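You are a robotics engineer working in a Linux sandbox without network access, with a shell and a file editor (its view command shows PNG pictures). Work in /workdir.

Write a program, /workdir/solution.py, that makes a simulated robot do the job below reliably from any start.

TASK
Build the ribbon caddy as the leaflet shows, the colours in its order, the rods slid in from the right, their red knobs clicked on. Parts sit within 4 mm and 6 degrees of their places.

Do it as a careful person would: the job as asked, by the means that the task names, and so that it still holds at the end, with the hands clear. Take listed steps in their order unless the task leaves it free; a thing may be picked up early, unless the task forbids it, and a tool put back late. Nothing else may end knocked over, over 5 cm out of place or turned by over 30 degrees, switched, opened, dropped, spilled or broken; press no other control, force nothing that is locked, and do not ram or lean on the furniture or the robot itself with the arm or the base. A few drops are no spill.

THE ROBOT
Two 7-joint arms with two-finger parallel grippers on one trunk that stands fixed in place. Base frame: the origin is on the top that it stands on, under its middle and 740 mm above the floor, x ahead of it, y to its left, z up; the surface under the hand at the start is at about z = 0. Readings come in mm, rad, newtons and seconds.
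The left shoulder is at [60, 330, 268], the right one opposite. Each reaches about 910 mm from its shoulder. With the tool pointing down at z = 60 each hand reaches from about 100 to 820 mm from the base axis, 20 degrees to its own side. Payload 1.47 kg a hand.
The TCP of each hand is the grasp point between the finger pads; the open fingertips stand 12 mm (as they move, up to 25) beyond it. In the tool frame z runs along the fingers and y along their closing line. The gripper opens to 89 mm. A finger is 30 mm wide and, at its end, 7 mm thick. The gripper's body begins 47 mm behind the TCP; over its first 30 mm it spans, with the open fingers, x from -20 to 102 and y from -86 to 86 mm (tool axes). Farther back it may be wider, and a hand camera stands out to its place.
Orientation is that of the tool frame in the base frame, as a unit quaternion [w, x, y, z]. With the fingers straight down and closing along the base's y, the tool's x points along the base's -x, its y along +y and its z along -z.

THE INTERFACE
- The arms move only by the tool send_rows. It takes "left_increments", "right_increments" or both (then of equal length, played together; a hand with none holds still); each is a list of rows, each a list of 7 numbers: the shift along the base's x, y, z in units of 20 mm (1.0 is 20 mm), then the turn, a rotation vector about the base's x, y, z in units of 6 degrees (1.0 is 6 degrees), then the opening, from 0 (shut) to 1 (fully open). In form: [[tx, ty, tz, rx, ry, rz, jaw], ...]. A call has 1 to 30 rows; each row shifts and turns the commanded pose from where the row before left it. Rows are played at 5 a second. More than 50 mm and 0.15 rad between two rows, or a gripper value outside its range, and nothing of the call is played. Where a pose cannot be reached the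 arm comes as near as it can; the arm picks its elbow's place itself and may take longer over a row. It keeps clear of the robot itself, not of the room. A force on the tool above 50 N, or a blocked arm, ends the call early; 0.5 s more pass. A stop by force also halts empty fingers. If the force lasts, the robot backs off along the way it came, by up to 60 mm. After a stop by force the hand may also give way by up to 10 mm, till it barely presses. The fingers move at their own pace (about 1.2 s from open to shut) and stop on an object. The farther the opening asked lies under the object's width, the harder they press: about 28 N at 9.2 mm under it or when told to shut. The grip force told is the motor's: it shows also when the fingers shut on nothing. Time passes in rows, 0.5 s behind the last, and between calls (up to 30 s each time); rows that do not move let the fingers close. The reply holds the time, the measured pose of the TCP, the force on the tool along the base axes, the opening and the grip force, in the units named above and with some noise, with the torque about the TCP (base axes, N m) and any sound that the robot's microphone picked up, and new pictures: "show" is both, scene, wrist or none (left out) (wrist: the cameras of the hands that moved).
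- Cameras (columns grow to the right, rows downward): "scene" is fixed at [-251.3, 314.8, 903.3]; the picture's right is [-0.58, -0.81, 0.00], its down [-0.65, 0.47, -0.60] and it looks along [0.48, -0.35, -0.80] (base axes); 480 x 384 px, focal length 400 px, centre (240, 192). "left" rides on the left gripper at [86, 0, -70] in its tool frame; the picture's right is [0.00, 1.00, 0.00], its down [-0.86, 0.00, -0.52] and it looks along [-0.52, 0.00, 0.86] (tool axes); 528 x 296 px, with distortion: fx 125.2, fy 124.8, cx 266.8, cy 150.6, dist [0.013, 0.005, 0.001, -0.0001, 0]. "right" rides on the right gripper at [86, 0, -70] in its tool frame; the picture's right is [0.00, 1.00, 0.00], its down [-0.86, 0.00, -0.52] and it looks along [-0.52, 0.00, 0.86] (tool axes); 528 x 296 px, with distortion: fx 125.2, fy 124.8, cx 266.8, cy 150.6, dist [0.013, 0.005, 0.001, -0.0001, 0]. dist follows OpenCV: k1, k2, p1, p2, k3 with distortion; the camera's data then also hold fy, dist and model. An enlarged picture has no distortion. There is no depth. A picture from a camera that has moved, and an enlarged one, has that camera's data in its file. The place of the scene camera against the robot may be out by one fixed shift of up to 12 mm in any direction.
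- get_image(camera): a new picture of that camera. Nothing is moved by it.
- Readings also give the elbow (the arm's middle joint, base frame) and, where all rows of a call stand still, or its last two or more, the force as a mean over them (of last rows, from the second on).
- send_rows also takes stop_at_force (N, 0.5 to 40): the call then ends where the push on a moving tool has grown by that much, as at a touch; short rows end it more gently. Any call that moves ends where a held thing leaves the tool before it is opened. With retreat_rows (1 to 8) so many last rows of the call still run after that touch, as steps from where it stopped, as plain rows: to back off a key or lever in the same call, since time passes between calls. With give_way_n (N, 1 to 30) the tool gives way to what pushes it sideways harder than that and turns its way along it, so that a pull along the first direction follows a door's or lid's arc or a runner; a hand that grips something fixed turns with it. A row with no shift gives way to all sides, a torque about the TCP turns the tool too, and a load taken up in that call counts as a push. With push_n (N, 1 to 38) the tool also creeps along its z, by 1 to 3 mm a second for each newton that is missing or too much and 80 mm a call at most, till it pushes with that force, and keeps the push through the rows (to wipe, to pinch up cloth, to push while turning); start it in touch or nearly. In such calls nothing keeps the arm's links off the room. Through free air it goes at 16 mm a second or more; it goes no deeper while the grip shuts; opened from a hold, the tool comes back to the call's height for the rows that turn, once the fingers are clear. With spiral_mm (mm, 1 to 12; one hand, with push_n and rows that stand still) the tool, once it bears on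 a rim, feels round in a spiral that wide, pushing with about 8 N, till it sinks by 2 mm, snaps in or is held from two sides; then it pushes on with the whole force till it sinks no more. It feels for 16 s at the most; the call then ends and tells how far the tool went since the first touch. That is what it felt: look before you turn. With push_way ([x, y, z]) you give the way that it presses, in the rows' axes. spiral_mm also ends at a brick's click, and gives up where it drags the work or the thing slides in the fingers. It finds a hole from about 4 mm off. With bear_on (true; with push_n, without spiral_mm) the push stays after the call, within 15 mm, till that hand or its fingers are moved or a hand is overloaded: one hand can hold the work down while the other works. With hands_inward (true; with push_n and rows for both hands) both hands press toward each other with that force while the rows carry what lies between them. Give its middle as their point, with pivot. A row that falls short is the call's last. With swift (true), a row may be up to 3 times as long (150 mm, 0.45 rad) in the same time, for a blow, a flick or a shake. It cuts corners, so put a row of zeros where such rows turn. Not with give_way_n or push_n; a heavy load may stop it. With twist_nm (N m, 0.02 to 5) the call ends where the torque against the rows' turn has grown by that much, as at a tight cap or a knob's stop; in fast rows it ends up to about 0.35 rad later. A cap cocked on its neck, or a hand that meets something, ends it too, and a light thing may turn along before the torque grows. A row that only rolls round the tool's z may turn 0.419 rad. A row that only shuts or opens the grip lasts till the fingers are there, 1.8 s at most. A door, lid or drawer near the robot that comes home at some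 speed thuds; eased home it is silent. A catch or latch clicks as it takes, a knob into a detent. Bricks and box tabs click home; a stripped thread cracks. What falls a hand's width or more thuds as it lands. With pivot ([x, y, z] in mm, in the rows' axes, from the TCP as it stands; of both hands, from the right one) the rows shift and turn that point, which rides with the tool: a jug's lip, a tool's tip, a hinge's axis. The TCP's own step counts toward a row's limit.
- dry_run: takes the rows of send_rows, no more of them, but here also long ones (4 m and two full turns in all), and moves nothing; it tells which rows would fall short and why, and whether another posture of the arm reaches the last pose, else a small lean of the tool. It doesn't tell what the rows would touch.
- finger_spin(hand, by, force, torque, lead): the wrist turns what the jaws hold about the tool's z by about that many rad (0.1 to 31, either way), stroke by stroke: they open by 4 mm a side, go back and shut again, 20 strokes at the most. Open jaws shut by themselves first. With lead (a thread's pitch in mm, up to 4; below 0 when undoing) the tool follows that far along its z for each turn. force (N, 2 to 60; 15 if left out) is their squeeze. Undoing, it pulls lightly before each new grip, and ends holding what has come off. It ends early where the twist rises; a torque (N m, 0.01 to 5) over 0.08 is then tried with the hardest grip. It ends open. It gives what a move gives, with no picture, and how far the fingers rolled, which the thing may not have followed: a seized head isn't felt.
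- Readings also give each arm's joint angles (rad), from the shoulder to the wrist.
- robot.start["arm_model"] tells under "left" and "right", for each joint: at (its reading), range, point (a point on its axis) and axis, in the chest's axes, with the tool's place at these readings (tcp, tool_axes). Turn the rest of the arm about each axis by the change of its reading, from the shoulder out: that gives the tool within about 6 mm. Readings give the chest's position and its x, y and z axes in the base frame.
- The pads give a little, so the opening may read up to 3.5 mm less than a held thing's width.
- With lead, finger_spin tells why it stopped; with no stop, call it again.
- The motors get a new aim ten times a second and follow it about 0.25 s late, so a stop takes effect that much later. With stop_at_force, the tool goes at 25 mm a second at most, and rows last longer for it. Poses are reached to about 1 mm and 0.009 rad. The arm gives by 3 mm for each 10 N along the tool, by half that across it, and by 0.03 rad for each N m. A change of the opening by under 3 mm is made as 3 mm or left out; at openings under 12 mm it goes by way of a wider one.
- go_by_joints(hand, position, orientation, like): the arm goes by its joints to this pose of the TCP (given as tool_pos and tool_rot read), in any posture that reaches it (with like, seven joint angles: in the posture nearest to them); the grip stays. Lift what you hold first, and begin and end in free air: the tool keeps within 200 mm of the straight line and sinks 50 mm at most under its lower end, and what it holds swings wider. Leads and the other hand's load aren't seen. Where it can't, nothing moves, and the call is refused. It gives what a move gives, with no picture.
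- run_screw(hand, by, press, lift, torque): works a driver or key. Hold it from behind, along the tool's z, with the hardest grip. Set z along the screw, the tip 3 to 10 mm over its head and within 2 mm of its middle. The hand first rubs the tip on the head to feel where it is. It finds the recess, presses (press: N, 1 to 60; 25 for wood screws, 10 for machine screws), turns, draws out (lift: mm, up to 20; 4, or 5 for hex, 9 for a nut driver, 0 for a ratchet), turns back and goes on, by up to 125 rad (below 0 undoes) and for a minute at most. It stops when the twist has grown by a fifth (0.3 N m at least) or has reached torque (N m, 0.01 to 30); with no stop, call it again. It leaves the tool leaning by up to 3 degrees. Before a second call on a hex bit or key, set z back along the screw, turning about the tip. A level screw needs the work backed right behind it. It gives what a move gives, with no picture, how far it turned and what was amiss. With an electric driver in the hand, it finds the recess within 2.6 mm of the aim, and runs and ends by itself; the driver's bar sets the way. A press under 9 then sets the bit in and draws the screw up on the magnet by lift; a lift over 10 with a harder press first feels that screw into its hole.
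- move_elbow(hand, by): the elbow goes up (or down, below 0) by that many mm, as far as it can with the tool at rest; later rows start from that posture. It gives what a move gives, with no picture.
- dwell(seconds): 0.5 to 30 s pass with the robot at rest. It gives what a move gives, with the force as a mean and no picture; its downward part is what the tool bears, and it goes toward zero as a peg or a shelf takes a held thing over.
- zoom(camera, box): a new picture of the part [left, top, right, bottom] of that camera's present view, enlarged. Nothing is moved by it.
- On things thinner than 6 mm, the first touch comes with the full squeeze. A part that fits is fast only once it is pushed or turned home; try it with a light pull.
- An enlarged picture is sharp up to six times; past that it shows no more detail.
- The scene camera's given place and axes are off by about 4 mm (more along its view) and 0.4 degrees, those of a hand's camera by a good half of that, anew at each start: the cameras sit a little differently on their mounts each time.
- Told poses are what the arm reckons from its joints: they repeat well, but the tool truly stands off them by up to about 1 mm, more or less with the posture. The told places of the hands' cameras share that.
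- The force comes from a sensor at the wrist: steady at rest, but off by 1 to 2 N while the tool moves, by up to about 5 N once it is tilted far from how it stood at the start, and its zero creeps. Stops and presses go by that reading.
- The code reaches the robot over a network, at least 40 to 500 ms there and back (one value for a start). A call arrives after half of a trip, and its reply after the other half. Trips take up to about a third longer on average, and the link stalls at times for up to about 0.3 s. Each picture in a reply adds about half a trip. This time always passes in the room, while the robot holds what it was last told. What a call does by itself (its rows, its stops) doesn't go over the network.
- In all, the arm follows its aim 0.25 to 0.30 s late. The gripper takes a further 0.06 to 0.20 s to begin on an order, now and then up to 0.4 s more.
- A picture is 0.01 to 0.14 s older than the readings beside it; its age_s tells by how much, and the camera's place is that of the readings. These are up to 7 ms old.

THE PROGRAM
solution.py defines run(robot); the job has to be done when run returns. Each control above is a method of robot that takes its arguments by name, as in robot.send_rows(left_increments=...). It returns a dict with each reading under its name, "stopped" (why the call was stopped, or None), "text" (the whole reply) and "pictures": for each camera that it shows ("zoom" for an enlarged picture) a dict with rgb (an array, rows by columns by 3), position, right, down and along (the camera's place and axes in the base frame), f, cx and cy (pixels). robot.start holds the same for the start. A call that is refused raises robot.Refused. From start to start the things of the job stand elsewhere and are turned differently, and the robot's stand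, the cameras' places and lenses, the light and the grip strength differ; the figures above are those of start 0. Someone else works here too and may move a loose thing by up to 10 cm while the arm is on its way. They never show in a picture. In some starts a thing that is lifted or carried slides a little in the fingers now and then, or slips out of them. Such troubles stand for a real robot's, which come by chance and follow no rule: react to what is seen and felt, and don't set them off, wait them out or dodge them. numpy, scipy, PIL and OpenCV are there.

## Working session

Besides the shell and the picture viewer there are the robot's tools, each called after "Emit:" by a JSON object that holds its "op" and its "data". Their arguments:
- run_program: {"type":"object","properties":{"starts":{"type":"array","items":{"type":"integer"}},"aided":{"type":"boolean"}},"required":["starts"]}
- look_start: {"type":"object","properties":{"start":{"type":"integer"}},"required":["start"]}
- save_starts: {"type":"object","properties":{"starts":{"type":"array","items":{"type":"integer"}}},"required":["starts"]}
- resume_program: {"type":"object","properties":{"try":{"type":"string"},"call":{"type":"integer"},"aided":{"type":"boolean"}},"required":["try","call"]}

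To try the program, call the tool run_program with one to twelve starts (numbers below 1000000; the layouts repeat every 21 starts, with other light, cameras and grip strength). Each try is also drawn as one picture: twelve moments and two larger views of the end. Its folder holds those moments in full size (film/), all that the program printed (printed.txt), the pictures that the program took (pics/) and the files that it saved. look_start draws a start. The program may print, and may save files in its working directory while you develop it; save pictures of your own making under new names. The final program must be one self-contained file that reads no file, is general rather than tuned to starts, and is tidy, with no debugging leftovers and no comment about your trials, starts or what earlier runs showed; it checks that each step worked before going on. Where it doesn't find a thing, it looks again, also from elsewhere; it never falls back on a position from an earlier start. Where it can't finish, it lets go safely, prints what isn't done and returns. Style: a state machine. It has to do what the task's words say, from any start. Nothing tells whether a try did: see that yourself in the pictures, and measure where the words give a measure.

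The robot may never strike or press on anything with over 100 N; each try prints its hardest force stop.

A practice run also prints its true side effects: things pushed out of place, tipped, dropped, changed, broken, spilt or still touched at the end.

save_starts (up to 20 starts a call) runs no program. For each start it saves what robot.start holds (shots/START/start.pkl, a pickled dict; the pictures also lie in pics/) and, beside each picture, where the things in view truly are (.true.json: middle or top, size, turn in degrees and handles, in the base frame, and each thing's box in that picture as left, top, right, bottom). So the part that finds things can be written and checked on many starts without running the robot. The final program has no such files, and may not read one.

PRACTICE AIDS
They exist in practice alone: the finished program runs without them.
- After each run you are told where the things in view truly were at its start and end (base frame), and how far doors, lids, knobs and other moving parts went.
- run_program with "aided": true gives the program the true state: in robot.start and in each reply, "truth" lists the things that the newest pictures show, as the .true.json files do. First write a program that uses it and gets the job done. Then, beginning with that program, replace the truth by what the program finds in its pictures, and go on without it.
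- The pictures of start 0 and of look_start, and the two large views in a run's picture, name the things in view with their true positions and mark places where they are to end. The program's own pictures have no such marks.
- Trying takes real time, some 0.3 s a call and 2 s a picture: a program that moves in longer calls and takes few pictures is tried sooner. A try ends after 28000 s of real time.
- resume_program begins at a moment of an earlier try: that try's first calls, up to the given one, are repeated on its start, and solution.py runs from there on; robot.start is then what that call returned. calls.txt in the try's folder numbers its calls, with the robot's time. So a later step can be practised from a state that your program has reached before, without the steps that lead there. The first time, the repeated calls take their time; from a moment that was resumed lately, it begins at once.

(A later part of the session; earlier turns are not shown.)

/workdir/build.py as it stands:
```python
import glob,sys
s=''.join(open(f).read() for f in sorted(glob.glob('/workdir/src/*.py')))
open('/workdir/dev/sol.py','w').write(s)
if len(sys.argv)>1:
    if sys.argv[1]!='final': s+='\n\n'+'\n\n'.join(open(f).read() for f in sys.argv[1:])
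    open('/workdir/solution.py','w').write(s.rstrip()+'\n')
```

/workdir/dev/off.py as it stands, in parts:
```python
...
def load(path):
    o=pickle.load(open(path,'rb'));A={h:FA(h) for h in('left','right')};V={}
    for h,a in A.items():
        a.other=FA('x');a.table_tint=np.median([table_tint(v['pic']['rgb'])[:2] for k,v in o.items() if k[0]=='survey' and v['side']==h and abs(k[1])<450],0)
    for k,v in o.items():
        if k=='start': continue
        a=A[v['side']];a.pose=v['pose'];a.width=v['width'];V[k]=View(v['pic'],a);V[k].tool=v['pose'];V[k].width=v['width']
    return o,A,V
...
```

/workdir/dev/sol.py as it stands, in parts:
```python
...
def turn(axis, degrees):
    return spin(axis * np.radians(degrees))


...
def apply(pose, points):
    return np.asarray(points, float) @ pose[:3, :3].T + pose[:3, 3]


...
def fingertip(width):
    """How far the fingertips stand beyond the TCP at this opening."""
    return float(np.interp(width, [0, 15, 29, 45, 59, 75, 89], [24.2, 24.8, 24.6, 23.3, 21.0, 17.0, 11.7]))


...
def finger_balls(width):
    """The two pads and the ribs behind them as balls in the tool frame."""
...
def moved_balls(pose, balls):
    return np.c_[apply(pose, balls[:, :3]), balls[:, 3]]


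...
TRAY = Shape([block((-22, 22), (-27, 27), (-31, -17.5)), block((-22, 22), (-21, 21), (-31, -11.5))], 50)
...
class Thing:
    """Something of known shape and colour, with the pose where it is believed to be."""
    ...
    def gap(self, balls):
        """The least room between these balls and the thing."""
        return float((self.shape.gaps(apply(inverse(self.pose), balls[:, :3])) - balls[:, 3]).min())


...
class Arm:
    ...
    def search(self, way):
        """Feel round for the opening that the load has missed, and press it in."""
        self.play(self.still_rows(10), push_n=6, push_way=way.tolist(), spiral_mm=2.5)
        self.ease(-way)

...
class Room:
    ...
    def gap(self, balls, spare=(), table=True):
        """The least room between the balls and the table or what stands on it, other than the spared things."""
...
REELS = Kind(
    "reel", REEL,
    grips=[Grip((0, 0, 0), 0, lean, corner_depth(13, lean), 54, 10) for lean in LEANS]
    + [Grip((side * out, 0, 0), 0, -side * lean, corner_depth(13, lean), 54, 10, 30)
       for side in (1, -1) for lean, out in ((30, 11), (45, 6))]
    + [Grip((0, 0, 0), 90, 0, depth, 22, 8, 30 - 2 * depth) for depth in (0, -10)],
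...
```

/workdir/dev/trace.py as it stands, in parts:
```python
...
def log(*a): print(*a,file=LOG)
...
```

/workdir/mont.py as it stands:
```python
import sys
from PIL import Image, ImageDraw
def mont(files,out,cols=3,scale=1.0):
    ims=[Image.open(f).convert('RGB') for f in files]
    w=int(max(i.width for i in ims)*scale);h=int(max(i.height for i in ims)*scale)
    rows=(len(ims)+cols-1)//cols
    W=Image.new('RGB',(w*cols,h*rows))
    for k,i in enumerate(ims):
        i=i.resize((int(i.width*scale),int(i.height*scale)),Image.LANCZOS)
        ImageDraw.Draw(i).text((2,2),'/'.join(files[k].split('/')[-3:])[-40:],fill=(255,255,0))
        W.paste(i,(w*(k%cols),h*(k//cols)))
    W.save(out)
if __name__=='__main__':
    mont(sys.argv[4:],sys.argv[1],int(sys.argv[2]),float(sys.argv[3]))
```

```bash
cd /workdir && cat src/30_shapes.py; cat dev/trace.py | head -80; cat dev/xdrop.py
```

```text
# ---------------------------------------------------------------------------
# Shapes: unions of convex solids
# ---------------------------------------------------------------------------

def block(xs, ys, zs):
    return np.array(list(itertools.product(xs, ys, zs)), float)


def plate(outline, half):
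    """A convex outline of (y, z) points, given thickness along x."""
    return np.array([(x, y, z) for y, z in outline for x in (-half, half)], float)


def lathe(profile, sides=32):
    """A convex profile of (x, radius) points, turned about x."""
    angles = np.linspace(0, 2 * np.pi, sides, endpoint=False)
    return np.array([(x, radius * np.cos(a), radius * np.sin(a)) for x, radius in profile for a in angles])


class Shape:
    """Convex solids, with points along their edges for fitting and boxes for keeping clear."""

    def __init__(self, solids, spacing=4.0, hub=0.0, most=100):
        """Within the radius hub about the x axis, the surface does not have the colour of the rest. No edge gets
        more points than most, so that the ends of a long thing count as well as its sides."""
        self.hub = hub
        self.corners = np.vstack(solids)
        self.low, self.high = self.corners.min(0), self.corners.max(0)
        self.middle = (self.low + self.high) / 2
        self.radius = np.linalg.norm(self.corners - self.middle, axis=1).max()
        self.boxes = np.array([(solid.min(0), solid.max(0)) for solid in solids])
        self.planes, edges = [], []
        for solid in solids:
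            hull = ConvexHull(solid)
            self.planes.append(np.unique(hull.equations.round(6), axis=0))
            edges += self._edge_points(hull, spacing, most)
        self.points, self.tangents, self.first_faces, self.second_faces = np.array(edges).transpose(1, 0, 2)
        spread = self.points[np.unique((self.points / 12).round(), axis=0, return_index=True)[1]]
        scatter = np.random.default_rng(0).uniform(self.low, self.high, (2000, 3))
        self.inner = scatter[self.holds(scatter)][:250]
        self.balls = np.c_[spread, np.full(len(spread), 3.0)]

    @staticmethod
    def _edge_points(hull, spacing, most):
        edges = []
        for face, neighbours in enumerate(hull.neighbors):
            for corner, neighbour in enumerate(neighbours):
                normals = hull.equations[[face, neighbour], :3]
                if face < neighbour and normals[0] @ normals[1] < 0.99999:
                    start, end = hull.points[np.delete(hull.simplices[face], corner)]
                    count = np.clip(round(np.linalg.norm(end - start) / spacing), 1, most)
                    edges += [(start + (end - start) * (k + 0.5) / count, unit(end - start), *normals)
                              for k in range(count)]
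        return edges

    def hit(self, eye, points):
        """At what share of the way from the eye to each point the line of sight enters the shape, or infinity."""
        rays = points - eye
        share = np.full(len(points), np.inf)
        near = np.linalg.norm(np.cross(unit(rays), self.middle - eye), axis=1) < self.radius
        for planes in self.planes if near.any() else ():
            slope = rays[near] @ planes[:, :3].T + 1e-12
            cross = -(planes[:, :3] @ eye + planes[:, 3]) / slope
            enter, leave = np.where(slope < 0, cross, 0).max(1), np.where(slope > 0, cross, np.inf).min(1)
            share[near] = np.minimum(share[near], np.where(enter < leave, enter, np.inf))
        return share

    def holds(self, points):
        """Which points lie inside the shape."""
        return np.any([(points @ planes[:, :3].T + planes[:, 3] <= 0).all(-1) for planes in self.planes], axis=0)

    def gaps(self, points):
        """How far each point is at least from the nearest solid, below zero inside one."""
        beyond = np.maximum(self.boxes[:, 0] - points[:, None], points[:, None] - self.boxes[:, 1])
        from_boxes = np.linalg.norm(np.maximum(beyond, 0), axis=2) + np.minimum(beyond.max(2), 0)
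        from_faces = np.transpose([(points @ planes[:, :3].T + planes[:, 3]).max(1) for planes in self.planes])
        return np.maximum(from_boxes, from_faces).min(1)


@functools.cache
def gripper_shape(width):
    """What the gripper hides from a camera, a little enlarged, in the tool frame."""
    tip, inner = fingertip(width), width / 2 - 1.5
    solids = [np.vstack([block((-24, 33), (-54, 54), (-46,)), block((-45, 45), (-54, 54), (-290,))])]
    for side in (-1, 1):
        solids += [block((-18, 18), (side * inner, side * (inner + 10)), (tip + 1.5, tip - 42)),
                   block((-13, 13), (side * inner, side * (inner + 17)), (tip - 7, tip - 42)),
                   np.vstack([block((-18, 18), (side * inner, side * (inner + 20)), (tip - 39,)),
                              block((-18, 18), (side * 5, side * (58 + 0.37 * width)), (tip - 70,))])]
    return Shape(solids + [block((74, 114), (-18, 18), (-105, -82))], 500)


def panel_solids():
    arch = ((68.2, 31), (62, 54), (50, 64), (18, 68))
    tab = ((72, 0), (74, 2), (74.4, 30.2), (73, 31.7))
    ear = ((85.6, 20), (85.6, 30.2), (87, 31.7), (94, 31.7), (94, 20))
    solids = [plate([(side * y, z) for y, z in half for side in (-1, 1)], 6) for half in (arch, tab)]
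    for side in (-1, 1):
        solids += [block((-6, 6), (side * 70, side * 94), (12.3, 24)), plate([(side * y, z) for y, z in ear], 6)]
    return solids


# Each part is drawn as it sits in the caddy: x to the right, y to the back, z up.
ROW = 39.0
BASE = Shape([block((-133, 133), (-95, 95), (4, 24))]
             + [block((-93, 93), (row - half, row + half), (23, top))
                for row in (-ROW, ROW) for half, top in ((27, 34), (21, 40))], 6)
PANEL = Shape(panel_solids(), 3)
REEL = Shape([lathe([(-11, 27), (-9, 27)], 48), lathe([(-10, 25), (10, 25)], 48), lathe([(9, 27), (11, 27)], 48)],
             hub=18)
ROD = Shape([lathe([(-245, 3), (-238, 5), (1, 5)], 24), lathe([(0, 12), (15, 12), (20, 9)], 24)], 3, most=24)
KNOB = Shape([lathe([(0, 11), (-1, 12), (-16.5, 12), (-22, 8)])], 2)
BAR = Shape([block((-128, 128), (-5, 5), (8, 24))]
            + [block(xs, (-5, 5), (0, 9)) for xs in ((-128, -115.7), (-102.3, 102.3), (115.7, 128))], 1.5, most=20)

# What else stands on the table. A holder is drawn about the part that lies in it.
TRAY = Shape([block((-22, 22), (-27, 27), (-31, -17.5)), block((-22, 22), (-21, 21), (-31, -11.5))], 50)
PANEL_RACK = Shape([block((-24, 24), (-54, 54), (-6, 12))], 50)
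ROD_RACK = Shape([block((-196, -26), (-28, 28), (-17, 6))], 50)
LEAFLET = Shape([np.vstack([block((-5, 230), (-230, 230), (0,)), block((155, 230), (-230, 230), (280,))])], 500)
COLUMN = Shape([lathe([(0, 66), (16, 66)], 16), lathe([(0, 54), (320, 54)], 16)], 500)
POST = Shape([lathe([(0, 56), (125, 60)], 16)], 500)
BEYOND_TABLE = Shape([block((-300, 900), (-400, 400), (0, 300))], 500)
WALL = Shape([block((0, 300), (-1200, 1200), (0, 1200))], 5000)


class Thing:
    """Something of known shape and colour, with the pose where it is believed to be."""

    seat = None
    carrier = None  # what it is so closely fitted into that its outline tells where that is

    def __init__(self, name, shape, colour=None, pose=None):
        self.name, self.shape, self.pose = name, shape, pose
        self.colour = self.edge_colour = colour

    def with_contents(self, others):
        """The thing, and those of the others that have a seat in it."""
        return [self, *(other for other in others if other.seat and other.seat.base is self)]

    def corners(self):
        return apply(self.pose, block(*zip(self.shape.low, self.shape.high)))

    def middle(self):
        return apply(self.pose, self.shape.middle)

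    def lowest(self):
        return apply(self.pose, self.shape.corners)[:, 2].min()

    def hit(self, eye, points):
        back = inverse(self.pose)
        return self.shape.hit(apply(back, eye), apply(back, points))

    def holds(self, points):
        return self.shape.holds(apply(inverse(self.pose), points))

    def overlaps(self, others, share=0.15):
        inner = apply(self.pose, self.shape.inner)
        return any(other.holds(inner).mean() > share for other in others)

    def gap(self, balls):
        """The least room between these balls and the thing."""
        return float((self.shape.gaps(apply(inverse(self.pose), balls[:, :3])) - balls[:, 3]).min())


import pickle,time,os,sys,traceback,io
np.set_printoptions(precision=2,suppress=True,linewidth=200)
CFG=eval(open('/workdir/dev/cfg.txt').read())
LOG=open('log.txt','w',buffering=1);N=[0];CALLS=[0];LAST={}
def log(*a): print(*a,file=LOG)
def tw(T): return np.r_[T[:3,3],np.degrees(rotvec_between(np.eye(4),T))]
def dbg(view,things,others,name):
    k=2;im=cv2.resize(view.rgb[...,::-1],None,fx=k,fy=k,interpolation=cv2.INTER_CUBIC)
    for t in things:
        P,px,n,sc=view.outline(t,[o for o in others if o is not t])
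        if not len(P): continue
        out=view.edges(px,n,np.maximum(2/sc,2),t.edge_colour)
        for p,o,s in zip(px,out,sc):
            c=(255,0,255) if np.isnan(o) else (0,255,0) if abs(o*s)<0.3+0.5*s else (0,0,255)
            cv2.circle(im,tuple(np.round(((p+.5)*k-.5)*16).astype(int)),18,c,-1,cv2.LINE_AA,4)
    N[0]+=1;cv2.imwrite('d%03d.jpg'%N[0],im)
    pickle.dump(dict(tint=view.arm.table_tint,grippers=[(a.width,g.pose) for a,g in zip((view.arm,view.arm.other),view.grippers)],rgb=view.rgb,camera=view.camera,f=view.focal,c=view.centre,things=[(t.name,t.colour,t.pose) for t in things]),open('d%03d.pkl'%N[0],'wb'))
    return N[0]
class Spy:
    def __init__(s,r): s.r=r;s.start=r.start;s.Refused=r.Refused
    def __getattr__(s,n):
        def f(**k):
            try: r=getattr(s.r,n)(**k)
            except s.Refused as e:
                log("   REFUSED",n,e,k.get("like") and np.array(k["like"]));raise
            CALLS[0]+=1
            if r.get('truth'): LAST['truth']=r['truth']
            if 'time_s' in r: LAST['t']=r['time_s']
            if 'left_moment' in r: LAST['left']=np.array(r['left_moment']);LAST['right']=np.array(r['right_moment'])
            odd=[l for l in r['text'].split('\n') if l and not l.startswith(('time_s','left_','right_','chest','left joints','right joints','every row','stopped in row','head pan'))] if n!='zoom' else []
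            st=r['stopped'] if r['stopped'] and 'as much as was asked' not in r['stopped'] else ''
            if odd or st: log('   TEXT',CALLS[0],n,st,odd)
            return r
        return f
def wrapm(cls,name,after):
    old=getattr(cls,name)
    def f(self,*a,**k):
        g=after(self,*a,**k);next(g)
        try: r=old(self,*a,**k)
        except Exception as e:
            try: g.send(e)
            except StopIteration: pass
            raise
        try: g.send(r)
        except StopIteration: pass
        return r
    setattr(cls,name,f)
def t_feel(a,target,force,*x,**k):
    r=yield
    log('   feel',a.side,force,'N short',r if isinstance(r,Exception) else round(r,1),'off',tw(inverse(target)@a.pose),'F',a.force,'M',LAST.get(a.side),'w',a.width)
wrapm(Arm,'feel',t_feel)
_fit=fit
def fit(doubts,views,*a,**k):
    r=_fit(doubts,views,*a,**k);LAST['fit']=r;return r
def t_look(a,*x,**k):
    LAST['view']=yield
wrapm(Arm,'look',t_look)
_bf=best_fit
def best_fit(*a):
    LAST['bf']=_bf(*a);return LAST['bf']
def t_confirm(e,part,*x,**k):
    old=part.pose;LAST['bf']=(-1,-1);r=yield
    log('   confirm',part.name,'%.2f fill %.2f'%LAST['bf'],tw(inverse(old)@part.pose),'d',dbg(LAST['view'],[part],e.in_sight(),''))
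wrapm(Eyes,'confirm',t_confirm)
def t_measure(e,part,base,doubt,views,*x,**k):
    op,ob=part.pose,base.pose;r=yield
    r=LAST['fit']
    log('   measure base %.2f'%r.get(base,-1),tw(inverse(ob)@base.pose),'part %.2f fill %.2f'%(r.get(part,-1),fill(part,views,e.in_sight())),tw(inverse(op)@part.pose),'rel',place(inverse(base.pose)@part.pose),'lean',np.array([tw(t.lean.pose)[4] for t in e.room.things if t.carrier]).round(1),'d',[dbg(v,[base,part],e.in_sight(),'') for v in views])
wrapm(Eyes,'measure',t_measure)
def t_cfind(c,t,st,*x,**k):
    shape,colour=t.shape,t.name;r=yield
    if not isinstance(r,Exception): log('   find',colour,len(c.views),' | '.join('%.2f %s s%d'%(m,apply(p,shape.middle).round(),t.kind.stances.index(q)) for m,p,q in r))
wrapm(Chart,'find',t_cfind)
def t_slide(e,arm,views):
    old=arm.load.pose;t0=time.process_time();r=yield
    if time.process_time()-t0>1.5: log('   slide search cpu %.0f'%(time.process_time()-t0),tw(inverse(old)@arm.load.pose))
wrapm(Eyes,'follow_slide',t_slide)
G=globals()
class P(pickle.Pickler):
    def persistent_id(s,o):
def hook(job,robot):
    rng=np.random.default_rng(int(abs(robot.start['left_tool_pos'][0])*10))
    todo={PANELS:rng.integers(2),REELS:rng.integers(10),RODS:rng.integers(2),KNOBS:rng.integers(2),BARS:rng.integers(2)}
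    old=Job.grasp
    def grasp(self):
        r=old(self);k=self.plan.part.kind
        if k in todo:
            todo[k]-=1
            if todo[k]==-1:
                a=self.plan.arm;log('  DROP',self.plan.part.name)
                a.set_opening(a.width+8);a.rest(1);a.set_opening(0)
        return r
    Job.grasp=grasp
```

```bash
cd /workdir && python3 mont.py /tmp/m.png 2 0.7 runs/050_start94/d056.jpg runs/050_start94/d057.jpg runs/050_start94/d058.jpg runs/050_start94/d059.jpg; grep -c "passed its limit" runs/0[3-5]*/log.txt | grep -v ":0"; cat src/70_plan.py
```

```text
runs/031_start27/log.txt:2
runs/033_start49/log.txt:2
runs/050_start94/log.txt:1
# ---------------------------------------------------------------------------
# Planning: which hand takes a part, by which grip, and where it can be put
# ---------------------------------------------------------------------------

class Plan:
    """One hand's move of one part: the grip, as turned at either end, and the postures on the way in there."""

    def __init__(self, part, goal, arm, grip, turns, postures):
        self.part, self.goal, self.arm, self.grip = part, goal, arm, grip
        self.first_turn, self.last_turn = (part.kind.turns[k] for k in turns)
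        self.pick_postures, self.put_postures = postures
        self.choices = (part, arm, grip, turns[0]), (goal, arm, grip, turns[1])

    def choice(self):
        """The choice that is to blame if the plan fails now."""
        return self.choices[self.arm.load is self.part]

    def grasp(self):
        return self.part.pose @ self.first_turn @ self.grip.pose

    def hover(self):
        high, low = (place(self.arm.kinematics.tool_pose(self.pick_postures[k])) for k in (0, -1))
        return shift(high - low) @ self.grasp()

    def tool(self, back):
        """The tool's pose that has the held part this far short of its goal."""
        return shift(-back * self.goal.way) @ self.goal.pose @ self.last_turn @ inverse(self.part.in_hand)

    def dipped(self, back):
        """The same for a rod, with its tip low: one that rubs the top of a reel's bore drags the reel askew."""
        hole = self.goal.pose @ shift(-6, 0)
        dip = np.degrees(2.3 / max(239 - back, 90))
        return hole @ turn(Y, -dip) @ inverse(hole) @ self.tool(back)


class Push:
    """How a hand's shut fingers come behind a rod or knob and push it towards its seat."""

    def __init__(self, part, seat, arm, attitude):
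        self.part, self.goal, self.arm, self.attitude, self.postures = part, seat, arm, attitude, None
        lean, roll, flip = attitude
        way = seat.way
        tool = turn(Z, heading(way)) @ turn(X, roll) @ turn(Y, -lean) @ tool_down(0, 0, 0, 180 * flip)
        side = -1 if flip else 1
        corner, spot = apply(tool, [(15 * side, 0, fingertip(0)), (12 * side, 0, fingertip(0) - 5)])
        end = min(apply(seat.pose, part.shape.corners * X), key=way.dot)
        self.home = shift(end - spot + way * ((spot - corner) @ way)) @ tool
        self.behind = shift(-(max(seat.shortfall(part), 0) + 10) * way) @ self.home
        self.hover = hover_over(self.behind, 80)

    def choice(self):
        return self.part, self.arm, self.attitude


class Holds:
    """The ways in which these arms may hold a part at one pose. Each is tried out once, when it is first asked for."""

    MOST_SLANT = 66.0

    def __init__(self, part, pose, arms, try_out):
        self.pose, self.arms, self.try_out, self.tried = pose, arms, try_out, {}
        self.tools = {grip: {k: pose @ one @ grip.pose for k, one in enumerate(part.kind.turns)
                             if slant(pose @ one @ grip.pose) < self.MOST_SLANT} for grip in part.kind.grips}

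    def costs(self, arm, grip):
        """For each turn of the part, how awkward the grip is; those known to fail are left out."""
        stretch = abs(np.linalg.norm((place(self.pose) - arm.kinematics.shoulder)[:2]) - 380) / 20
        return [(stretch + slant(tool), k) for k, tool in self.tools[grip].items()
                if self.tried.get((arm, grip, k), True)]

    def postures(self, arm, grip, k):
        if (arm, grip, k) not in self.tried:
            self.tried[arm, grip, k] = self.try_out(arm, grip, self.tools[grip][k])
        return self.tried[arm, grip, k]

    def exist(self):
        options = [(cost, arm, grip, k)
                   for grip in self.tools for arm in self.arms for cost, k in self.costs(arm, grip)]
        return any(self.postures(*option[1:]) for option in sorted(options, key=lambda option: option[0]))


class Planner:
    def __init__(self, room):
        self.room = room
        self.failed = collections.Counter()

    def pick_postures(self, part, arm, grip, tool):
        for backwards in (0.5, 2.0) if slant(tool) > 20 else (0.5,):
            hover = hover_over(tool, max(CARRY_HEIGHT - part.lowest(), 60), backwards)
            poses = [between(hover, tool, share) for share in (0, 0.5, 0.8, 1)]
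            is_tight = grip.opening <= grip.width + 5 and part.lowest() > 20  # a bar beside the reels
            fits = all(self.room.hand_fits(pose, grip.opening, [part], is_tight) for pose in poses[::-1])
            postures = fits and self.room.reach(arm, [*poses[:2], part.kind.lift @ tool, tool], grip.opening)
            if postures:
                return postures
        return None

    def put_postures(self, part, goal, arm, grip, tool):
        entry = shift(-goal.run * goal.way) @ tool
        lowest = apply(shift(-goal.run * goal.way) @ goal.pose, part.shape.corners)[:, 2].min()
        poses = [shift(0, 0, max(CARRY_HEIGHT + 8 - lowest, 0)) @ entry]
        poses += [between(entry, tool, share) for share in np.linspace(0, 1, 2 + int(goal.run / 70))]
        fits = all(self.room.hand_fits(pose, grip.width + 5, [part], part.kind is BARS) for pose in poses[::-1])
        return self.room.reach(arm, poses, grip.width + 5) if fits else None

    def strain(self, arm, postures, width):
        """A cost for postures that are near a limit, hold the elbow out or leave little room."""
        joints, slack = postures[-1], min(self.room.own_slack(arm, joints, width) for joints in postures)
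        return (10 * abs(joints[2]) + 30 * max(abs(joints[6]) - 2.4, 0) + 60 * max(joints[3] - 2.9, 0)
                + 8 * max(11 - slack, 0))

    def picks(self, part):
        return Holds(part, part.pose, self.room.arms, functools.partial(self.pick_postures, part))

    def puts(self, part, goal):
        """A knob goes on by the left hand, since the right one has to hold the rod against it."""
        arms = [self.room.left] if isinstance(goal, Seat) and goal.kind is KNOBS else self.room.arms
        return Holds(part, goal.pose, arms, functools.partial(self.put_postures, part, goal))

    def plan(self, part, goal, picks=None, puts=None):
        """The easiest plan that takes the part to the goal in one grip, or None."""
        picks, puts = picks or self.picks(part), puts or self.puts(part, goal)
        options = [(grip.penalty + first_cost + 1.2 * last_cost + self.failed[part, arm, grip, first]
                    + self.failed[goal, arm, grip, last], arm, grip, first, last)
                   for grip in part.kind.grips for arm in puts.arms
                   for (first_cost, first), (last_cost, last) in itertools.product(picks.costs(arm, grip),
                                                                                   puts.costs(arm, grip))]
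        best, least = None, np.inf
        for cost, arm, grip, first, last in sorted(options, key=lambda option: option[0]):
            if cost < least and puts.postures(arm, grip, last) and picks.postures(arm, grip, first):
                postures = picks.postures(arm, grip, first), puts.postures(arm, grip, last)
                cost += sum(self.strain(arm, end, grip.opening) for end in postures)
                cost += 2 * abs(postures[0][-1][6] - postures[1][-1][6])
                if cost < least:
                    best, least = Plan(part, goal, arm, grip, (first, last), postures), cost
        return best

    def onward(self, arm, goal, short):
        """A plan that takes the arm's load, as it is held now, to at most this far short of the goal; or None."""
        part = arm.load
        tools = [shift(-short * goal.way) @ goal.pose @ one @ inverse(part.in_hand) for one in part.kind.turns]
        for k in np.argsort([slant(tool) + angle_between(tool, arm.pose) / 4 + self.failed[goal, arm, part.grip, k]
                             for k, tool in enumerate(tools)]):
            postures = slant(tools[k]) < Holds.MOST_SLANT and self.put_postures(part, goal, arm, part.grip, tools[k])
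            if postures:
                return Plan(part, goal, arm, part.grip, (k, k), (None, postures))
        return None

    def pushes(self, part, seat, arm):
        """The ways, easiest first, in which this arm can push a rod or knob home."""
        def cost(attitude):
            return attitude[0] + 1.2 * abs(attitude[1]) + self.failed[part, arm, attitude]

        for attitude in sorted(itertools.product((0, 15, 30, 45, 60), LEANS, (1, 0)), key=cost):
            push = Push(part, seat, arm, attitude)
            poses = [push.hover, push.behind, push.home]
            if all(self.room.hand_fits(pose, 0, [part]) for pose in poses):
                push.postures = self.room.reach(arm, poses, 0)
                if push.postures:
                    yield push

    def backing(self, rod, plan, postures):
        """How the free hand can hold the rod while the plan's arm goes through these postures, or None."""
        backer = plan.arm.other
        return next((push for push in self.pushes(rod, rod.seat, backer)
                     if all(self.room.mutual_slack(backer, own, other) > 0
                            for own in push.postures for other in postures)), None)

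    def pinch(self, knob, seat, rod):
        """How the left hand can push the knob while the right one holds its rod: a push for each."""
        for push in self.pushes(knob, seat, self.room.left):
            backing = self.backing(rod, push, push.postures)
            if backing:
                return push, backing
        raise Setback("the hands cannot get at both ends of the rod")

    def free_spots(self, part, poses, gap):
        """Those of the poses at which the part would stand clear of all else, each with the room around it."""
        for pose in poses:
            balls = moved_balls(pose, part.shape.balls)
            if self.room.gap(balls[::12], [part], table=False) > gap:
                room = self.room.gap(balls, [part], table=False)
                if room > gap:
                    yield pose, room

    def sites(self, base):
        """Where to build, best first: the label towards the robot, within easy reach of both hands."""
        def cost(pose, room):
            x, y, _ = place(pose)
            rod_line = apply(pose, np.linspace((-260, -ROW, 0), (400, -ROW, 0), 30))
            cramp = sum(max(170 - np.linalg.norm((rod_line - arm.kinematics.shoulder)[:, :2], axis=1).min(), 0) ** 2
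                        for arm in self.room.arms)
            return (abs(x - 345) / 3 + abs(y - 20) / 8 + abs(wrap(heading(pose[:3, 1]))) + 2 * max(35 - room, 0)
                    + cramp / 10 + 35 * (pose is not base.pose))

        poses = [flat_pose(x, y, yaw) for x in range(215, 400, 10) for y in range(-220, 241, 10)
                 for yaw in (-105, -97, -90, -83, -75, -65)]
        if abs(heading(base.pose[:3, 1])) < 20 and base.lowest() < 10:
            poses.append(base.pose)
        sites = []
        for pose, _ in sorted(self.free_spots(base, poses, 6), key=lambda spot: cost(*spot)):
            if all(distance(pose, site.pose) + 2 * angle_between(pose, site.pose) > 18 for site in sites):
                sites.append(Spot(pose))
            if len(sites) == 15:
                break
        return sites

    def resting_spots(self, part, stance):
        """Free places on the table for the part in this stance, those that both hands reach easily first."""
        poses = [flat_pose(x, y, yaw) @ stance.centred(part.shape)
                 for x in range(150, 480, 30) for y in range(-400, 401, 30) for yaw in (0, 90)]
        spots = sorted(self.free_spots(part, poses, 30), key=lambda spot: np.linalg.norm(
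            apply(spot[0], part.shape.middle) - (380, 100, 0)) - 3 * min(spot[1], 70))
        return [Spot(pose) for pose, _ in spots[:40]]

    def relay(self, part, seat):
        """A plan that puts the part down where one grip can take it on to its seat, or None."""
        present, picks, puts = part.pose, self.picks(part), self.puts(part, seat)
        for stance in part.kind.stances if puts.exist() and picks.exist() else ():
            for spot in [] if stance.holder else self.resting_spots(part, stance):
                part.pose = spot.pose
                onward = self.plan(part, seat, puts=puts)
                part.pose = present
                plan = onward and self.plan(part, spot, picks=picks)
                if plan:
                    return plan
        return None

    def hand_over(self, part):
        """A plan that lifts a part that has fallen flat and holds it out, half upright, to the other hand; or None."""
        picks, half_upright = self.picks(part), between(np.eye(4), part.kind.stances[-1].pose, 0.5)
        for yaw in range(0, 360, 30) if part.kind in (PANELS, BARS) and picks.exist() else ():
            offer = self.plan(part, Meeting(flat_pose(360, 0, yaw, 160) @ half_upright), picks=picks)
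            if offer:
                offer.goal.taking = self.taking(offer)
                if offer.goal.taking:
                    return offer
        return None

    def taking(self, offer):
        """A plan for the other hand to take from its top what is held out as this plan has it, or None."""
        part, arm, room = offer.part, offer.arm.other, self.room
        for grip, (k, one) in itertools.product(part.kind.grips, enumerate(part.kind.turns)):
            tool = offer.goal.pose @ offer.last_turn @ one @ grip.pose
            poses = [tool @ shift(0, 0, -back) for back in (120, 60, 0)]
            postures = slant(grip.pose) < 1 and room.reach(arm, poses, grip.opening)
            if postures and all(room.mutual_slack(arm, joints, offer.put_postures[-1]) > 0 for joints in postures):
                return Plan(part, offer.goal, arm, grip, (k, k), (postures, None))
        return None

    def first_move(self, parts, seat):
        """A plan that takes one of the parts to the seat, or else to a place on the way there, or None."""
        plans = (make(part, seat) for make in (self.plan, self.relay) for part in parts)
        return next(filter(None, itertools.chain(plans, map(self.hand_over, parts))), None)

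    def put_down(self, arm):
        """A plan that puts the arm's load on the table, or as near to it as the fingertips allow; or None."""
        part = arm.load
        spots = self.sites(part) if part.kind is BASES else [
            spot for stance in part.kind.stances if not stance.holder for spot in self.resting_spots(part, stance)]
        return next(filter(None, (self.onward(arm, spot, short) for short in (0, 5, 12) for spot in spots)), None)
```

View /tmp/m.png

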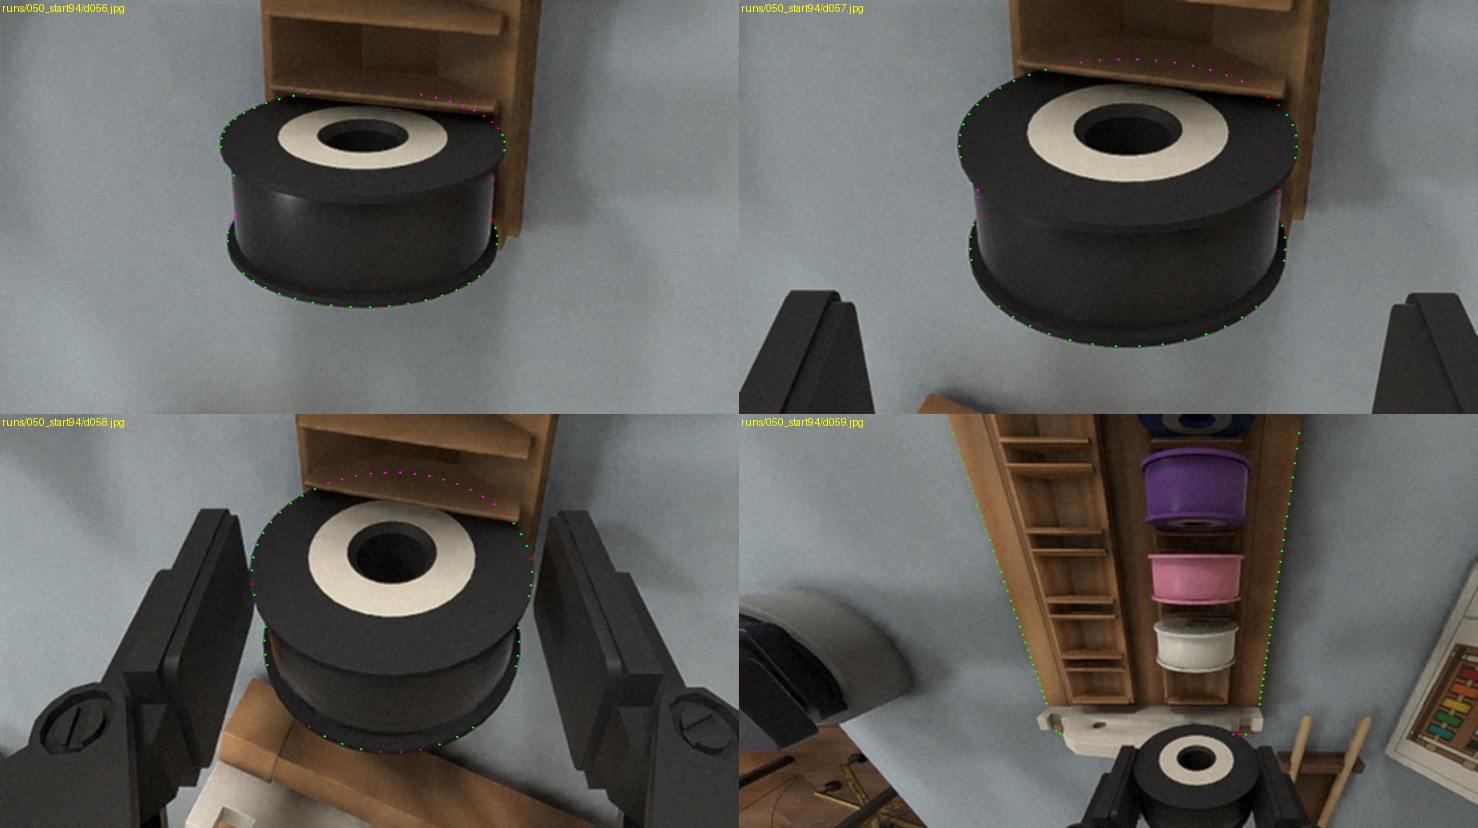

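```bash
cd /workdir && cat src/55_room.py; grep -n "def fingertip" -A22 src/20_kin.py; grep -h "PLAN.*reel" runs/04[0-9]*/log.txt runs/050*/log.txt | grep -o "grip [0-9]* slant [0-9]*/[0-9]*" | sort | uniq -c | sort -rn
```

```text
# ---------------------------------------------------------------------------
# Keeping clear: which postures are free, and the ways between them
# ---------------------------------------------------------------------------

class Room:
    """The two arms and what stands on the table."""

    SWIVELS = (0.0, 0.5, -0.5)
    TRAVEL_GAP = 14.0

    def __init__(self, robot):
        self.left, self.right = self.arms = Arm(robot, "left"), Arm(robot, "right")
        self.left.other, self.right.other = self.right, self.left
        self.guards = np.vstack([moved_balls(shift(arm.kinematics.shoulder), GUARD_BALLS) for arm in self.arms])
        self.things, self.furniture = [], []

    def known(self):
        return [thing for thing in self.things + self.furniture if thing.pose is not None]

    def loads(self):
        return [arm.load for arm in self.arms if arm.load]

    def gap(self, balls, spare=(), table=True):
        """The least room between the balls and the table or what stands on it, other than the spared things."""
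        least = (balls[:, 2] - balls[:, 3]).min() if table else 100.0
        for thing in self.known():
            if thing not in (*spare, *self.loads()):
                if (np.linalg.norm(balls[:, :3] - thing.middle(), axis=1) - balls[:, 3]).min() < (
                        least + thing.shape.radius):
                    least = min(least, thing.gap(balls))
        return least

    def hand_fits(self, pose, width, spare=(), may_touch=False):
        """Whether the hand has room to work at this pose."""
        return (self.gap(moved_balls(pose, body_balls(width)), spare) > (2 if may_touch else 5)
                and self.gap(moved_balls(pose, finger_balls(width)), spare) > (-5 if may_touch else 0.3))

    @staticmethod
    def arm_balls(arm, joints, width=None):
        """The balls of the links, and those of the hand with what it holds."""
        links, tool = arm.kinematics.balls(joints)
        hand = hand_balls(arm.width if width is None else width)
        if arm.load:
            hand = np.vstack([hand, moved_balls(arm.load.in_hand, arm.load.shape.balls)])
        return links, moved_balls(tool, hand)

    def own_slack(self, arm, joints, width):
        """The room to spare between the arm, at this opening, and itself, the post and the things on the table."""
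        (links, hand), tool = self.arm_balls(arm, joints, width), arm.kinematics.tool_pose(joints)
        forearm = np.vstack(links[4:])
        gripper = moved_balls(tool, np.vstack([finger_balls(width), body_balls(width)]))
        fixed = np.vstack([POST_BALLS, arm.other.kinematics.links[0]])
        return min(ball_gap(gripper, self.guards), ball_gap(hand, links[0]), ball_gap(hand, np.vstack(links[1:4])) - 15,
                   ball_gap(np.vstack(links[5:]), np.vstack(links[:2])) - 15,
                   ball_gap(moved_balls(tool, CAMERA_BALL), forearm) - 15,
                   ball_gap(np.vstack([*links[2:], hand]), fixed) - 20, self.gap(forearm) - 25)

    def mutual_slack(self, arm, joints, other_joints):
        """The room to spare between the two arms, whose bulky upper parts get a wider berth."""
        both = self.arm_balls(arm, joints), self.arm_balls(arm.other, other_joints)
        return ball_gap(*(np.vstack([links[1], np.vstack(links[2:4]) + (0, 0, 0, 30), *links[4:], hand])
                          for links, hand in both)) - 25

    def slack(self, arm, joints):
        """The room to spare all round, were the arm to pass through this posture at speed."""
        return min(self.gap(self.arm_balls(arm, joints)[1]) - self.TRAVEL_GAP, self.own_slack(arm, joints, arm.width),
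                   self.mutual_slack(arm, joints, arm.other.joints))

    def reach(self, arm, poses, width):
        """Postures in which the arm can pass straight through these poses at this opening, or None."""
        kinematics = arm.kinematics
        for swivel in self.SWIVELS:
            for joints in kinematics.postures(poses[-1], swivel):
                postures = []
                for pose in poses[::-1]:
                    joints = kinematics.follow(joints, pose)
                    if joints is None or min(self.own_slack(arm, joints, width),
                                             self.mutual_slack(arm, joints, arm.other.parked)) < 3:
                        break
                    postures.insert(0, joints)
                else:
                    return postures
        return None

    @staticmethod
    def detours(arm, goal):
        """Postures by way of which the arm may get to the goal: lifted ones first, then ones drawn by chance."""
        kinematics, ends, chance = arm.kinematics, (arm.joints, goal), np.random.default_rng(0)
        for joints in ends:
            lifted = kinematics.follow(joints, shift(0, 0, 110) @ kinematics.tool_pose(joints))
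            if lifted is not None:
                yield lifted
        for joints in ends:
            yield np.r_[joints[0], -0.45, 0, 2.1, 0, 1.5, joints[6]]
        for spread in np.linspace(0.1, 0.6, 120):
            joints = ends[0] + chance.random(7) * (ends[1] - ends[0]) + chance.normal(0, spread, 7)
            joints[3] -= spread
            if kinematics.is_easy(joints):
                yield joints

    def route(self, arm, goal):
        """Postures that lead to the goal along free straight lines between joint angles, or None."""
        least = min(0.0, self.slack(arm, arm.joints) - 3, max(self.slack(arm, goal) - 1, -9))

        def is_open(start, end):
            count = int((np.abs(end - start) * (14, 14, 14, 14, 9, 9, 5)).max()) + 2
            return all(self.slack(arm, joints) > least for joints in np.linspace(end, start, count))

        def way_to(stop, ways):
            shortest = sorted(ways, key=lambda way: np.abs(np.diff([*way, stop], axis=0)).sum())[:4]
            return next((way for way in shortest if is_open(way[-1], stop)), None)

        if not is_open(goal, goal):
            return None
        if is_open(arm.joints, goal):
            return [goal]
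        trees = [[arm.joints]], [[goal]]
        for stop in self.detours(arm, goal):
            there, back = ways = [way_to(stop, tree) for tree in trees]
            if there and back:
                return [*there[1:], stop, *back[::-1]]
            for tree, way in zip(trees, ways):
                if way:
                    tree.append([*way, stop])
        return None

    def travel(self, arm, goal, then=()):
        """Go to a posture; the other arm first leaves if it is in the way of that or of the postures to come."""
        apart = all(self.mutual_slack(arm, joints, arm.other.joints) > 0 for joints in (goal, *then))
        route = self.route(arm, goal) if apart else None
        if route is None:
            self.park(arm.other)
            route = self.route(arm, goal)
        self.drive(arm, route)

    def park(self, arm):
        """Take the arm out of the way; the other one goes first if it hems this one in."""
        route = self.route(arm, arm.parked)
        if route is None:
            self.drive(arm.other, self.route(arm.other, arm.other.parked))
        self.drive(arm, route or self.route(arm, arm.parked))

    @staticmethod
    def drive(arm, route):
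        if route is None:
            raise Setback(f"there is no free way for the {arm.side} arm")
        for joints in route:
            if np.abs(joints - arm.joints).max() > 0.02:
                arm.swing(joints)


9:def fingertip(width):
10-    """How far the fingertips stand beyond the TCP at this opening."""
11-    return float(np.interp(width, [0, 15, 29, 45, 59, 75, 89], [24.2, 24.8, 24.6, 23.3, 21.0, 17.0, 11.7]))
12-
13-
14-def ball_row(start, end, radius, count):
15-    """Balls (x, y, z, radius) evenly along a line."""
16-    return np.c_[np.linspace(start, end, count), np.full(count, float(radius))]
17-
18-
19-@functools.cache
20-def finger_balls(width):
21-    """The two pads and the ribs behind them as balls in the tool frame."""
22-    tip, rows = fingertip(width), []
23-    for side in (-1, 1):
24-        pad, rib = side * (width / 2 + 3.3), side * (width / 2 + 6.5)
25-        rows += [ball_row((x, pad, tip - 3.3), (x, pad, tip - 38), 3.3, 6) for x in (-12, -4, 4, 12)]
26-        rows += [ball_row((x, rib, tip - 14), (x, rib, tip - 44), 6.5, 5) for x in (-3, 3)]
27-    return np.vstack(rows)
28-
29-
30-@functools.cache
31-def body_balls(width):
    164 grip 0 slant 0/0
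     74 grip 0 slant 15/0
     22 grip 1 slant 15/15
     10 grip 2 slant 21/15
      8 grip 1 slant 21/15
      6 grip 11 slant 0/0
      5 grip 2 slant 15/15
      5 grip 11 slant 45/0
      5 grip 11 slant 30/0
      4 grip 11 slant 15/0
      1 grip 7 slant 30/30
      1 grip 12 slant 45/0
      1 grip 12 slant 30/0
```

```bash
cd /workdir && python3 build.py && cat > /tmp/g.py <<'E'
import sys;sys.path.insert(0,'/workdir/dev')
from sol import *
np.set_printoptions(precision=1,suppress=True)
tray=Thing('t',TRAY,pose=np.eye(4))
for gi in (0,1,3,5):
  g=REELS.grips[gi]
  for r in (0,15,30):
    T=turn(X,r)@g.pose
    out=[]
    for w in (64,53.4):
        b=moved_balls(T,finger_balls(w))
        c=apply(T,[(x,s*w/2,fingertip(w)) for x in(-15,15) for s in(-1,1)])
        out.append((round(tray.gap(b),1),c[np.argmin(c[:,2])]))
    print(gi,r,out)
E
python3 /tmp/g.py; cat shots/0/pics/*scene.true.json | python3 -c "
import json,sys
d=json.load(sys.stdin)
for t in (d if isinstance(d,list) else d.get('things',d)): print(str(t)[:250])" | head -40; grep -n "holder" src/65_eyes.py src/45_find.py src/40_view.py
```

```text
0 0 [(9.9, array([-15. ,  32. , -10.6])), (5.3, array([-15. ,  26.7, -12.8]))]
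0 15 [(2.1, array([-15. , -28.2, -18.5])), (-2.7, array([-15. , -22.5, -19.2]))]
0 30 [(-3.4, array([-15. , -22.4, -25.2])), (-9.0, array([-15. , -16.7, -24.4]))]
1 0 [(10.3, array([-12.7,  32. , -10.7])), (5.9, array([-12.1,  26.7, -12.8]))]
1 15 [(2.4, array([-12.7, -28.1, -18.6])), (-2.1, array([-12.1, -22.5, -19.3]))]
1 30 [(-3.1, array([-12.7, -22.4, -25.3])), (-8.4, array([-12.1, -16.7, -24.4]))]
3 0 [(10.4, array([-11. ,  32. , -10.9])), (6.2, array([ -9.9,  26.7, -12.8]))]
3 15 [(2.5, array([-11. , -28.1, -18.8])), (-1.7, array([ -9.9, -22.5, -19.3]))]
3 30 [(-3.0, array([-11. , -22.3, -25.5])), (-8.1, array([ -9.9, -16.7, -24.4]))]
5 0 [(10.2, array([ -9.9,  32. , -11.3])), (6.2, array([ -8.4,  26.7, -12.8]))]
5 15 [(2.3, array([ -9.9, -28. , -19.2])), (-1.7, array([ -8.4, -22.5, -19.3]))]
5 30 [(-3.2, array([ -9.9, -22.1, -25.8])), (-8.1, array([ -8.4, -16.7, -24.5]))]
{'name': 'caddy base', 'centre': [270.0, -113.0, 20.0], 'size': [266.0, 190.0, 40.0], 'yaw': -90.0, 'tilt': 0, 'foot_top_z': [0.0, 40.0], 'box': [198, 146, 318, 241]}
{'name': 'end panel', 'centre': [278.0, -393.0, 40.0], 'size': [188.0, 12.0, 68.0], 'yaw': -28.0, 'tilt': 0, 'foot_top_z': [6.0, 74.0], 'box': [322, 118, 343, 168]}
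{'name': 'slotted bar', 'centre': [420.0, 160.0, 12.0], 'size': [256.0, 10.0, 24.0], 'yaw': -90.0, 'tilt': 0, 'foot_top_z': [0.0, 24.0], 'box': [111, 176, 185, 222]}
{'name': 'end panel', 'centre': [255.0, -435.0, 40.0], 'size': [188.0, 12.0, 68.0], 'yaw': -28.0, 'tilt': 0, 'foot_top_z': [6.0, 74.0], 'box': [337, 116, 360, 167]}
{'name': 'slotted bar', 'centre': [455.0, -25.0, 12.0], 'size': [256.0, 10.0, 24.0], 'yaw': 89.0, 'tilt': 0, 'foot_top_z': [0.0, 24.0], 'box': [154, 141, 233, 186]}
{'name': 'satin ribbon reel', 'centre': [317.0, 146.0, 31.0], 'size': [54.0, 54.0, 22.0], 'yaw': 152.0, 'tilt': 90, 'foot_top_z': [4.0, 58.0], 'box': [159, 210, 171, 232]}
{'name': 'satin ribbon reel', 'centre': [118.0, 88.0, 31.0], 'size': [54.0, 54.0, 22.0], 'yaw': -174.0, 'tilt': 90, 'foot_top_z': [4.0, 58.0], 'box': [217, 255, 239, 279]}
{'name': 'satin ribbon reel', 'centre': [275.0, 69.0, 31.0], 'size': [54.0, 54.0, 22.0], 'yaw': 152.0, 'tilt': 90, 'foot_top_z': [4.0, 58.0], 'box': [194, 206, 205, 228]}
{'name': 'satin ribbon reel', 'centre': [108.0, 175.0, 31.0], 'size': [54.0, 54.0, 22.0], 'yaw': -174.0, 'tilt': 90, 'foot_top_z': [4.0, 58.0], 'box': [188, 278, 210, 303]}
{'name': 'satin ribbon reel', 'centre': [359.0, 224.0, 31.0], 'size': [54.0, 54.0, 22.0], 'yaw': 152.0, 'tilt': 90, 'foot_top_z': [4.0, 58.0], 'box': [123, 213, 136, 235]}
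{'name': 'satin ribbon reel', 'centre': [123.0, 44.0, 31.0], 'size': [54.0, 54.0, 22.0], 'yaw': -174.0, 'tilt': 90, 'foot_top_z': [4.0, 58.0], 'box': [231, 244, 253, 268]}
{'name': 'satin ribbon reel', 'centre': [296.0, 107.0, 31.0], 'size': [54.0, 54.0, 22.0], 'yaw': 152.0, 'tilt': 90, 'foot_top_z': [4.0, 58.0], 'box': [177, 208, 188, 230]}
{'name': 'satin ribbon reel', 'centre': [113.0, 131.0, 31.0], 'size': [54.0, 54.0, 22.0], 'yaw': -174.0, 'tilt': 90, 'foot_top_z': [4.0, 58.0], 'box': [203, 266, 225, 291]}
{'name': 'satin ribbon reel', 'centre': [338.0, 185.0, 31.0], 'size': [54.0, 54.0, 22.0], 'yaw': 152.0, 'tilt': 90, 'foot_top_z': [4.0, 58.0], 'box': [141, 212, 154, 234]}
{'name': 'satin ribbon reel', 'centre': [128.0, 0.0, 31.0], 'size': [54.0, 54.0, 22.0], 'yaw': -174.0, 'tilt': 90, 'foot_top_z': [4.0, 58.0], 'box': [245, 233, 266, 257]}
{'name': 'reel rod', 'centre': [402.0, -438.0, 17.0], 'size': [24.0, 24.0, 265.0], 'yaw': -177.0, 'tilt': 90, 'foot_top_z': [4.0, 30.0], 'box': [283, 95, 345, 135]}
src/65_eyes.py:185:    def places_in_holders(self, stance):
src/65_eyes.py:186:        """Poses in this stance in the known holders of its sort, and in those that may adjoin them in a row."""
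src/65_eyes.py:187:        return [(holder.pose @ shift(2 * step * holder.shape.high * X), stance)
src/65_eyes.py:188:                for holder in self.room.known() if holder.shape is stance.holder for step in (-1, 0, 1)]
src/65_eyes.py:193:        hints = self.places_in_holders(stances[0])
src/65_eyes.py:222:                if stance and stance.holder and not part.grip:
src/65_eyes.py:223:                    part.holder.pose = pose
```

```bash
cd /workdir && cat dev/plan_all.py; grep -h "slid in the\|slipped out" runs/0[2-4]*/printed.txt | sort | uniq -c; python3 - <<'E'
import re,glob,numpy as np
v=[]
for f in sorted(glob.glob('runs/0[2-5]*/log.txt')):
    st=None;part=None
    for l in open(f):
        if l.startswith('['): st=l.split()[-1]
        if 'PLAN' in l: part=l.split('[')[0]
        if st=='ALIGN' and 'measure' in l and part and 'reel' in part:
            m=re.search(r'rel \[([^\]]*)\]',l)
            if m: v.append((float(m.group(1).split()[2]),f))
v.sort();print(len(v),v[:14])
E
```

```text
"""planning only: python3 dev/plan_all.py 1,2"""
import sys,time
src=open('/workdir/dev/fake.py').read().split("if __name__")[0];exec(src)
np.set_printoptions(precision=2,suppress=True,linewidth=200)
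def setup(n,seed=0):
    f=Fake(n,seed);j=Job(f);j.base.pose=f.base.pose;P=f.parts[1:]
    for p in j.parts:
        q=next(q for q in P if (q.kind,q.colour)==(p.kind,p.colour));P.remove(q);p.pose=q.pose
        if p.holder.shape: p.holder.pose=p.pose
    j.room.furniture=[Thing('leaflet',LEAFLET,pose=shift(525,f.yc,0))]
    for a in j.room.arms: a.joints=a.parked;a.pose=a.kinematics.tool_pose(a.parked);a.width=30
    return j
def show(p):
    return '%s%d/%.0f/%.0f'%(p.arm.side[0],p.part.kind.grips.index(p.grip),slant(p.grasp()),slant(p.goal.pose@p.last_turn@p.grip.pose))+''.join('{%s%.0f}'%(k,v) for k,e in zip('ab',(p.pick_postures,p.put_postures)) for v in [min(ROOM[0].own_slack(p.arm,q,p.grip.opening) for q in e)] if v<10)
ROOM=[0]
def go(n):
    t0=time.time();j=setup(n);pl=j.planner;out=[];ROOM[0]=j.room
    j.eyes.read_label=lambda b:0;H=[];_h=j.rehearse
    def h(*a): H.append(_h(*a));return H[-1]
    j.rehearse=h;j.choose_site();out.append('hitches%s'%H)
    if j.plan: out.append(show(j.plan));j.base.pose=j.plan.goal.pose
    out.append('%s %.0f (%.0fs)'%(place(j.base.pose)[:2].round(),heading(j.base.pose[:3,0]),time.time()-t0))
    for seat in j.seats:
        parts=j.candidates(seat);t1=time.time()
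        p=next(filter(None,(m(q,seat) for m in (pl.plan,pl.relay) for q in parts)),None);s=''
        if p and p.goal is not seat: s=show(p)+'>';p.part.pose=p.goal.pose;p=pl.plan(p.part,seat)
        part=p.part if p else parts[0];s+=show(p) if p else 'FAIL(%s)'%seat.name
        if seat.kind is RODS:
            part.pose=shift(-85*seat.way)@seat.pose;u=next((u for a in j.room.arms[::-1] for u in pl.pushes(part,seat,a)),None)
            s+='+%s'%(u.attitude[:2],) if u else '+NOPUSH'
        if seat.kind is KNOBS:
            if p and not pl.backing(j.rod_of(seat),p,p.put_postures[1:]): s+='+NOBACK'
            part.pose=shift(-4*seat.way)@seat.pose
            if not any(pl.backing(j.rod_of(seat),u,u.postures) for u in pl.pushes(part,seat,j.room.left)): s+='+NOCLICK'
        part.seat=seat;out.append(s.replace(' ','')+('(%.0fs)'%(time.time()-t1) if time.time()-t1>5 else ''))
    print(n,' '.join(out),'%.0fs'%(time.time()-t0),flush=True)
if __name__=='__main__':
    for n in sys.argv[1].split(','): go(int(n))
      4 ALIGN: the black reel has slid in the fingers
      8 ALIGN: the blue reel has slid in the fingers
      2 ALIGN: the end panel has slid in the fingers
      4 ALIGN: the green reel has slid in the fingers
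      3 ALIGN: the knob has slid in the fingers
      3 ALIGN: the orange reel has slid in the fingers
      5 ALIGN: the pink reel has slid in the fingers
      5 ALIGN: the rod has slid in the fingers
      2 ALIGN: the slotted bar has slid in the fingers
      1 CARRY: the base slipped out of the fingers
      4 GRASP: the base slipped out of the fingers
      3 GRASP: the end panel slipped out of the fingers
      1 GRASP: the knob slipped out of the fingers
      1 GRASP: the red reel slipped out of the fingers
      4 GRASP: the slotted bar slipped out of the fingers
      1 GRASP: the teal reel slipped out of the fingers
      2 SET_DOWN: the base slipped out of the fingers
590 [(67.15, 'runs/037_start36/log.txt'), (78.23, 'runs/044_start64/log.txt'), (80.5, 'runs/049_start97/log.txt'), (81.38, 'runs/049_start85/log.txt'), (83.29, 'runs/037_start34/log.txt'), (84.17, 'runs/037_start34/log.txt'), (84.64, 'runs/047_start67/log.txt'), (84.8, 'runs/050_start88/log.txt'), (85.15, 'runs/037_start49/log.txt'), (85.25, 'runs/037_start49/log.txt'), (85.5, 'runs/050_start88/log.txt'), (85.86, 'runs/049_start85/log.txt'), (86.14, 'runs/033_start53/log.txt'), (86.41, 'runs/037_start33/log.txt')]
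```

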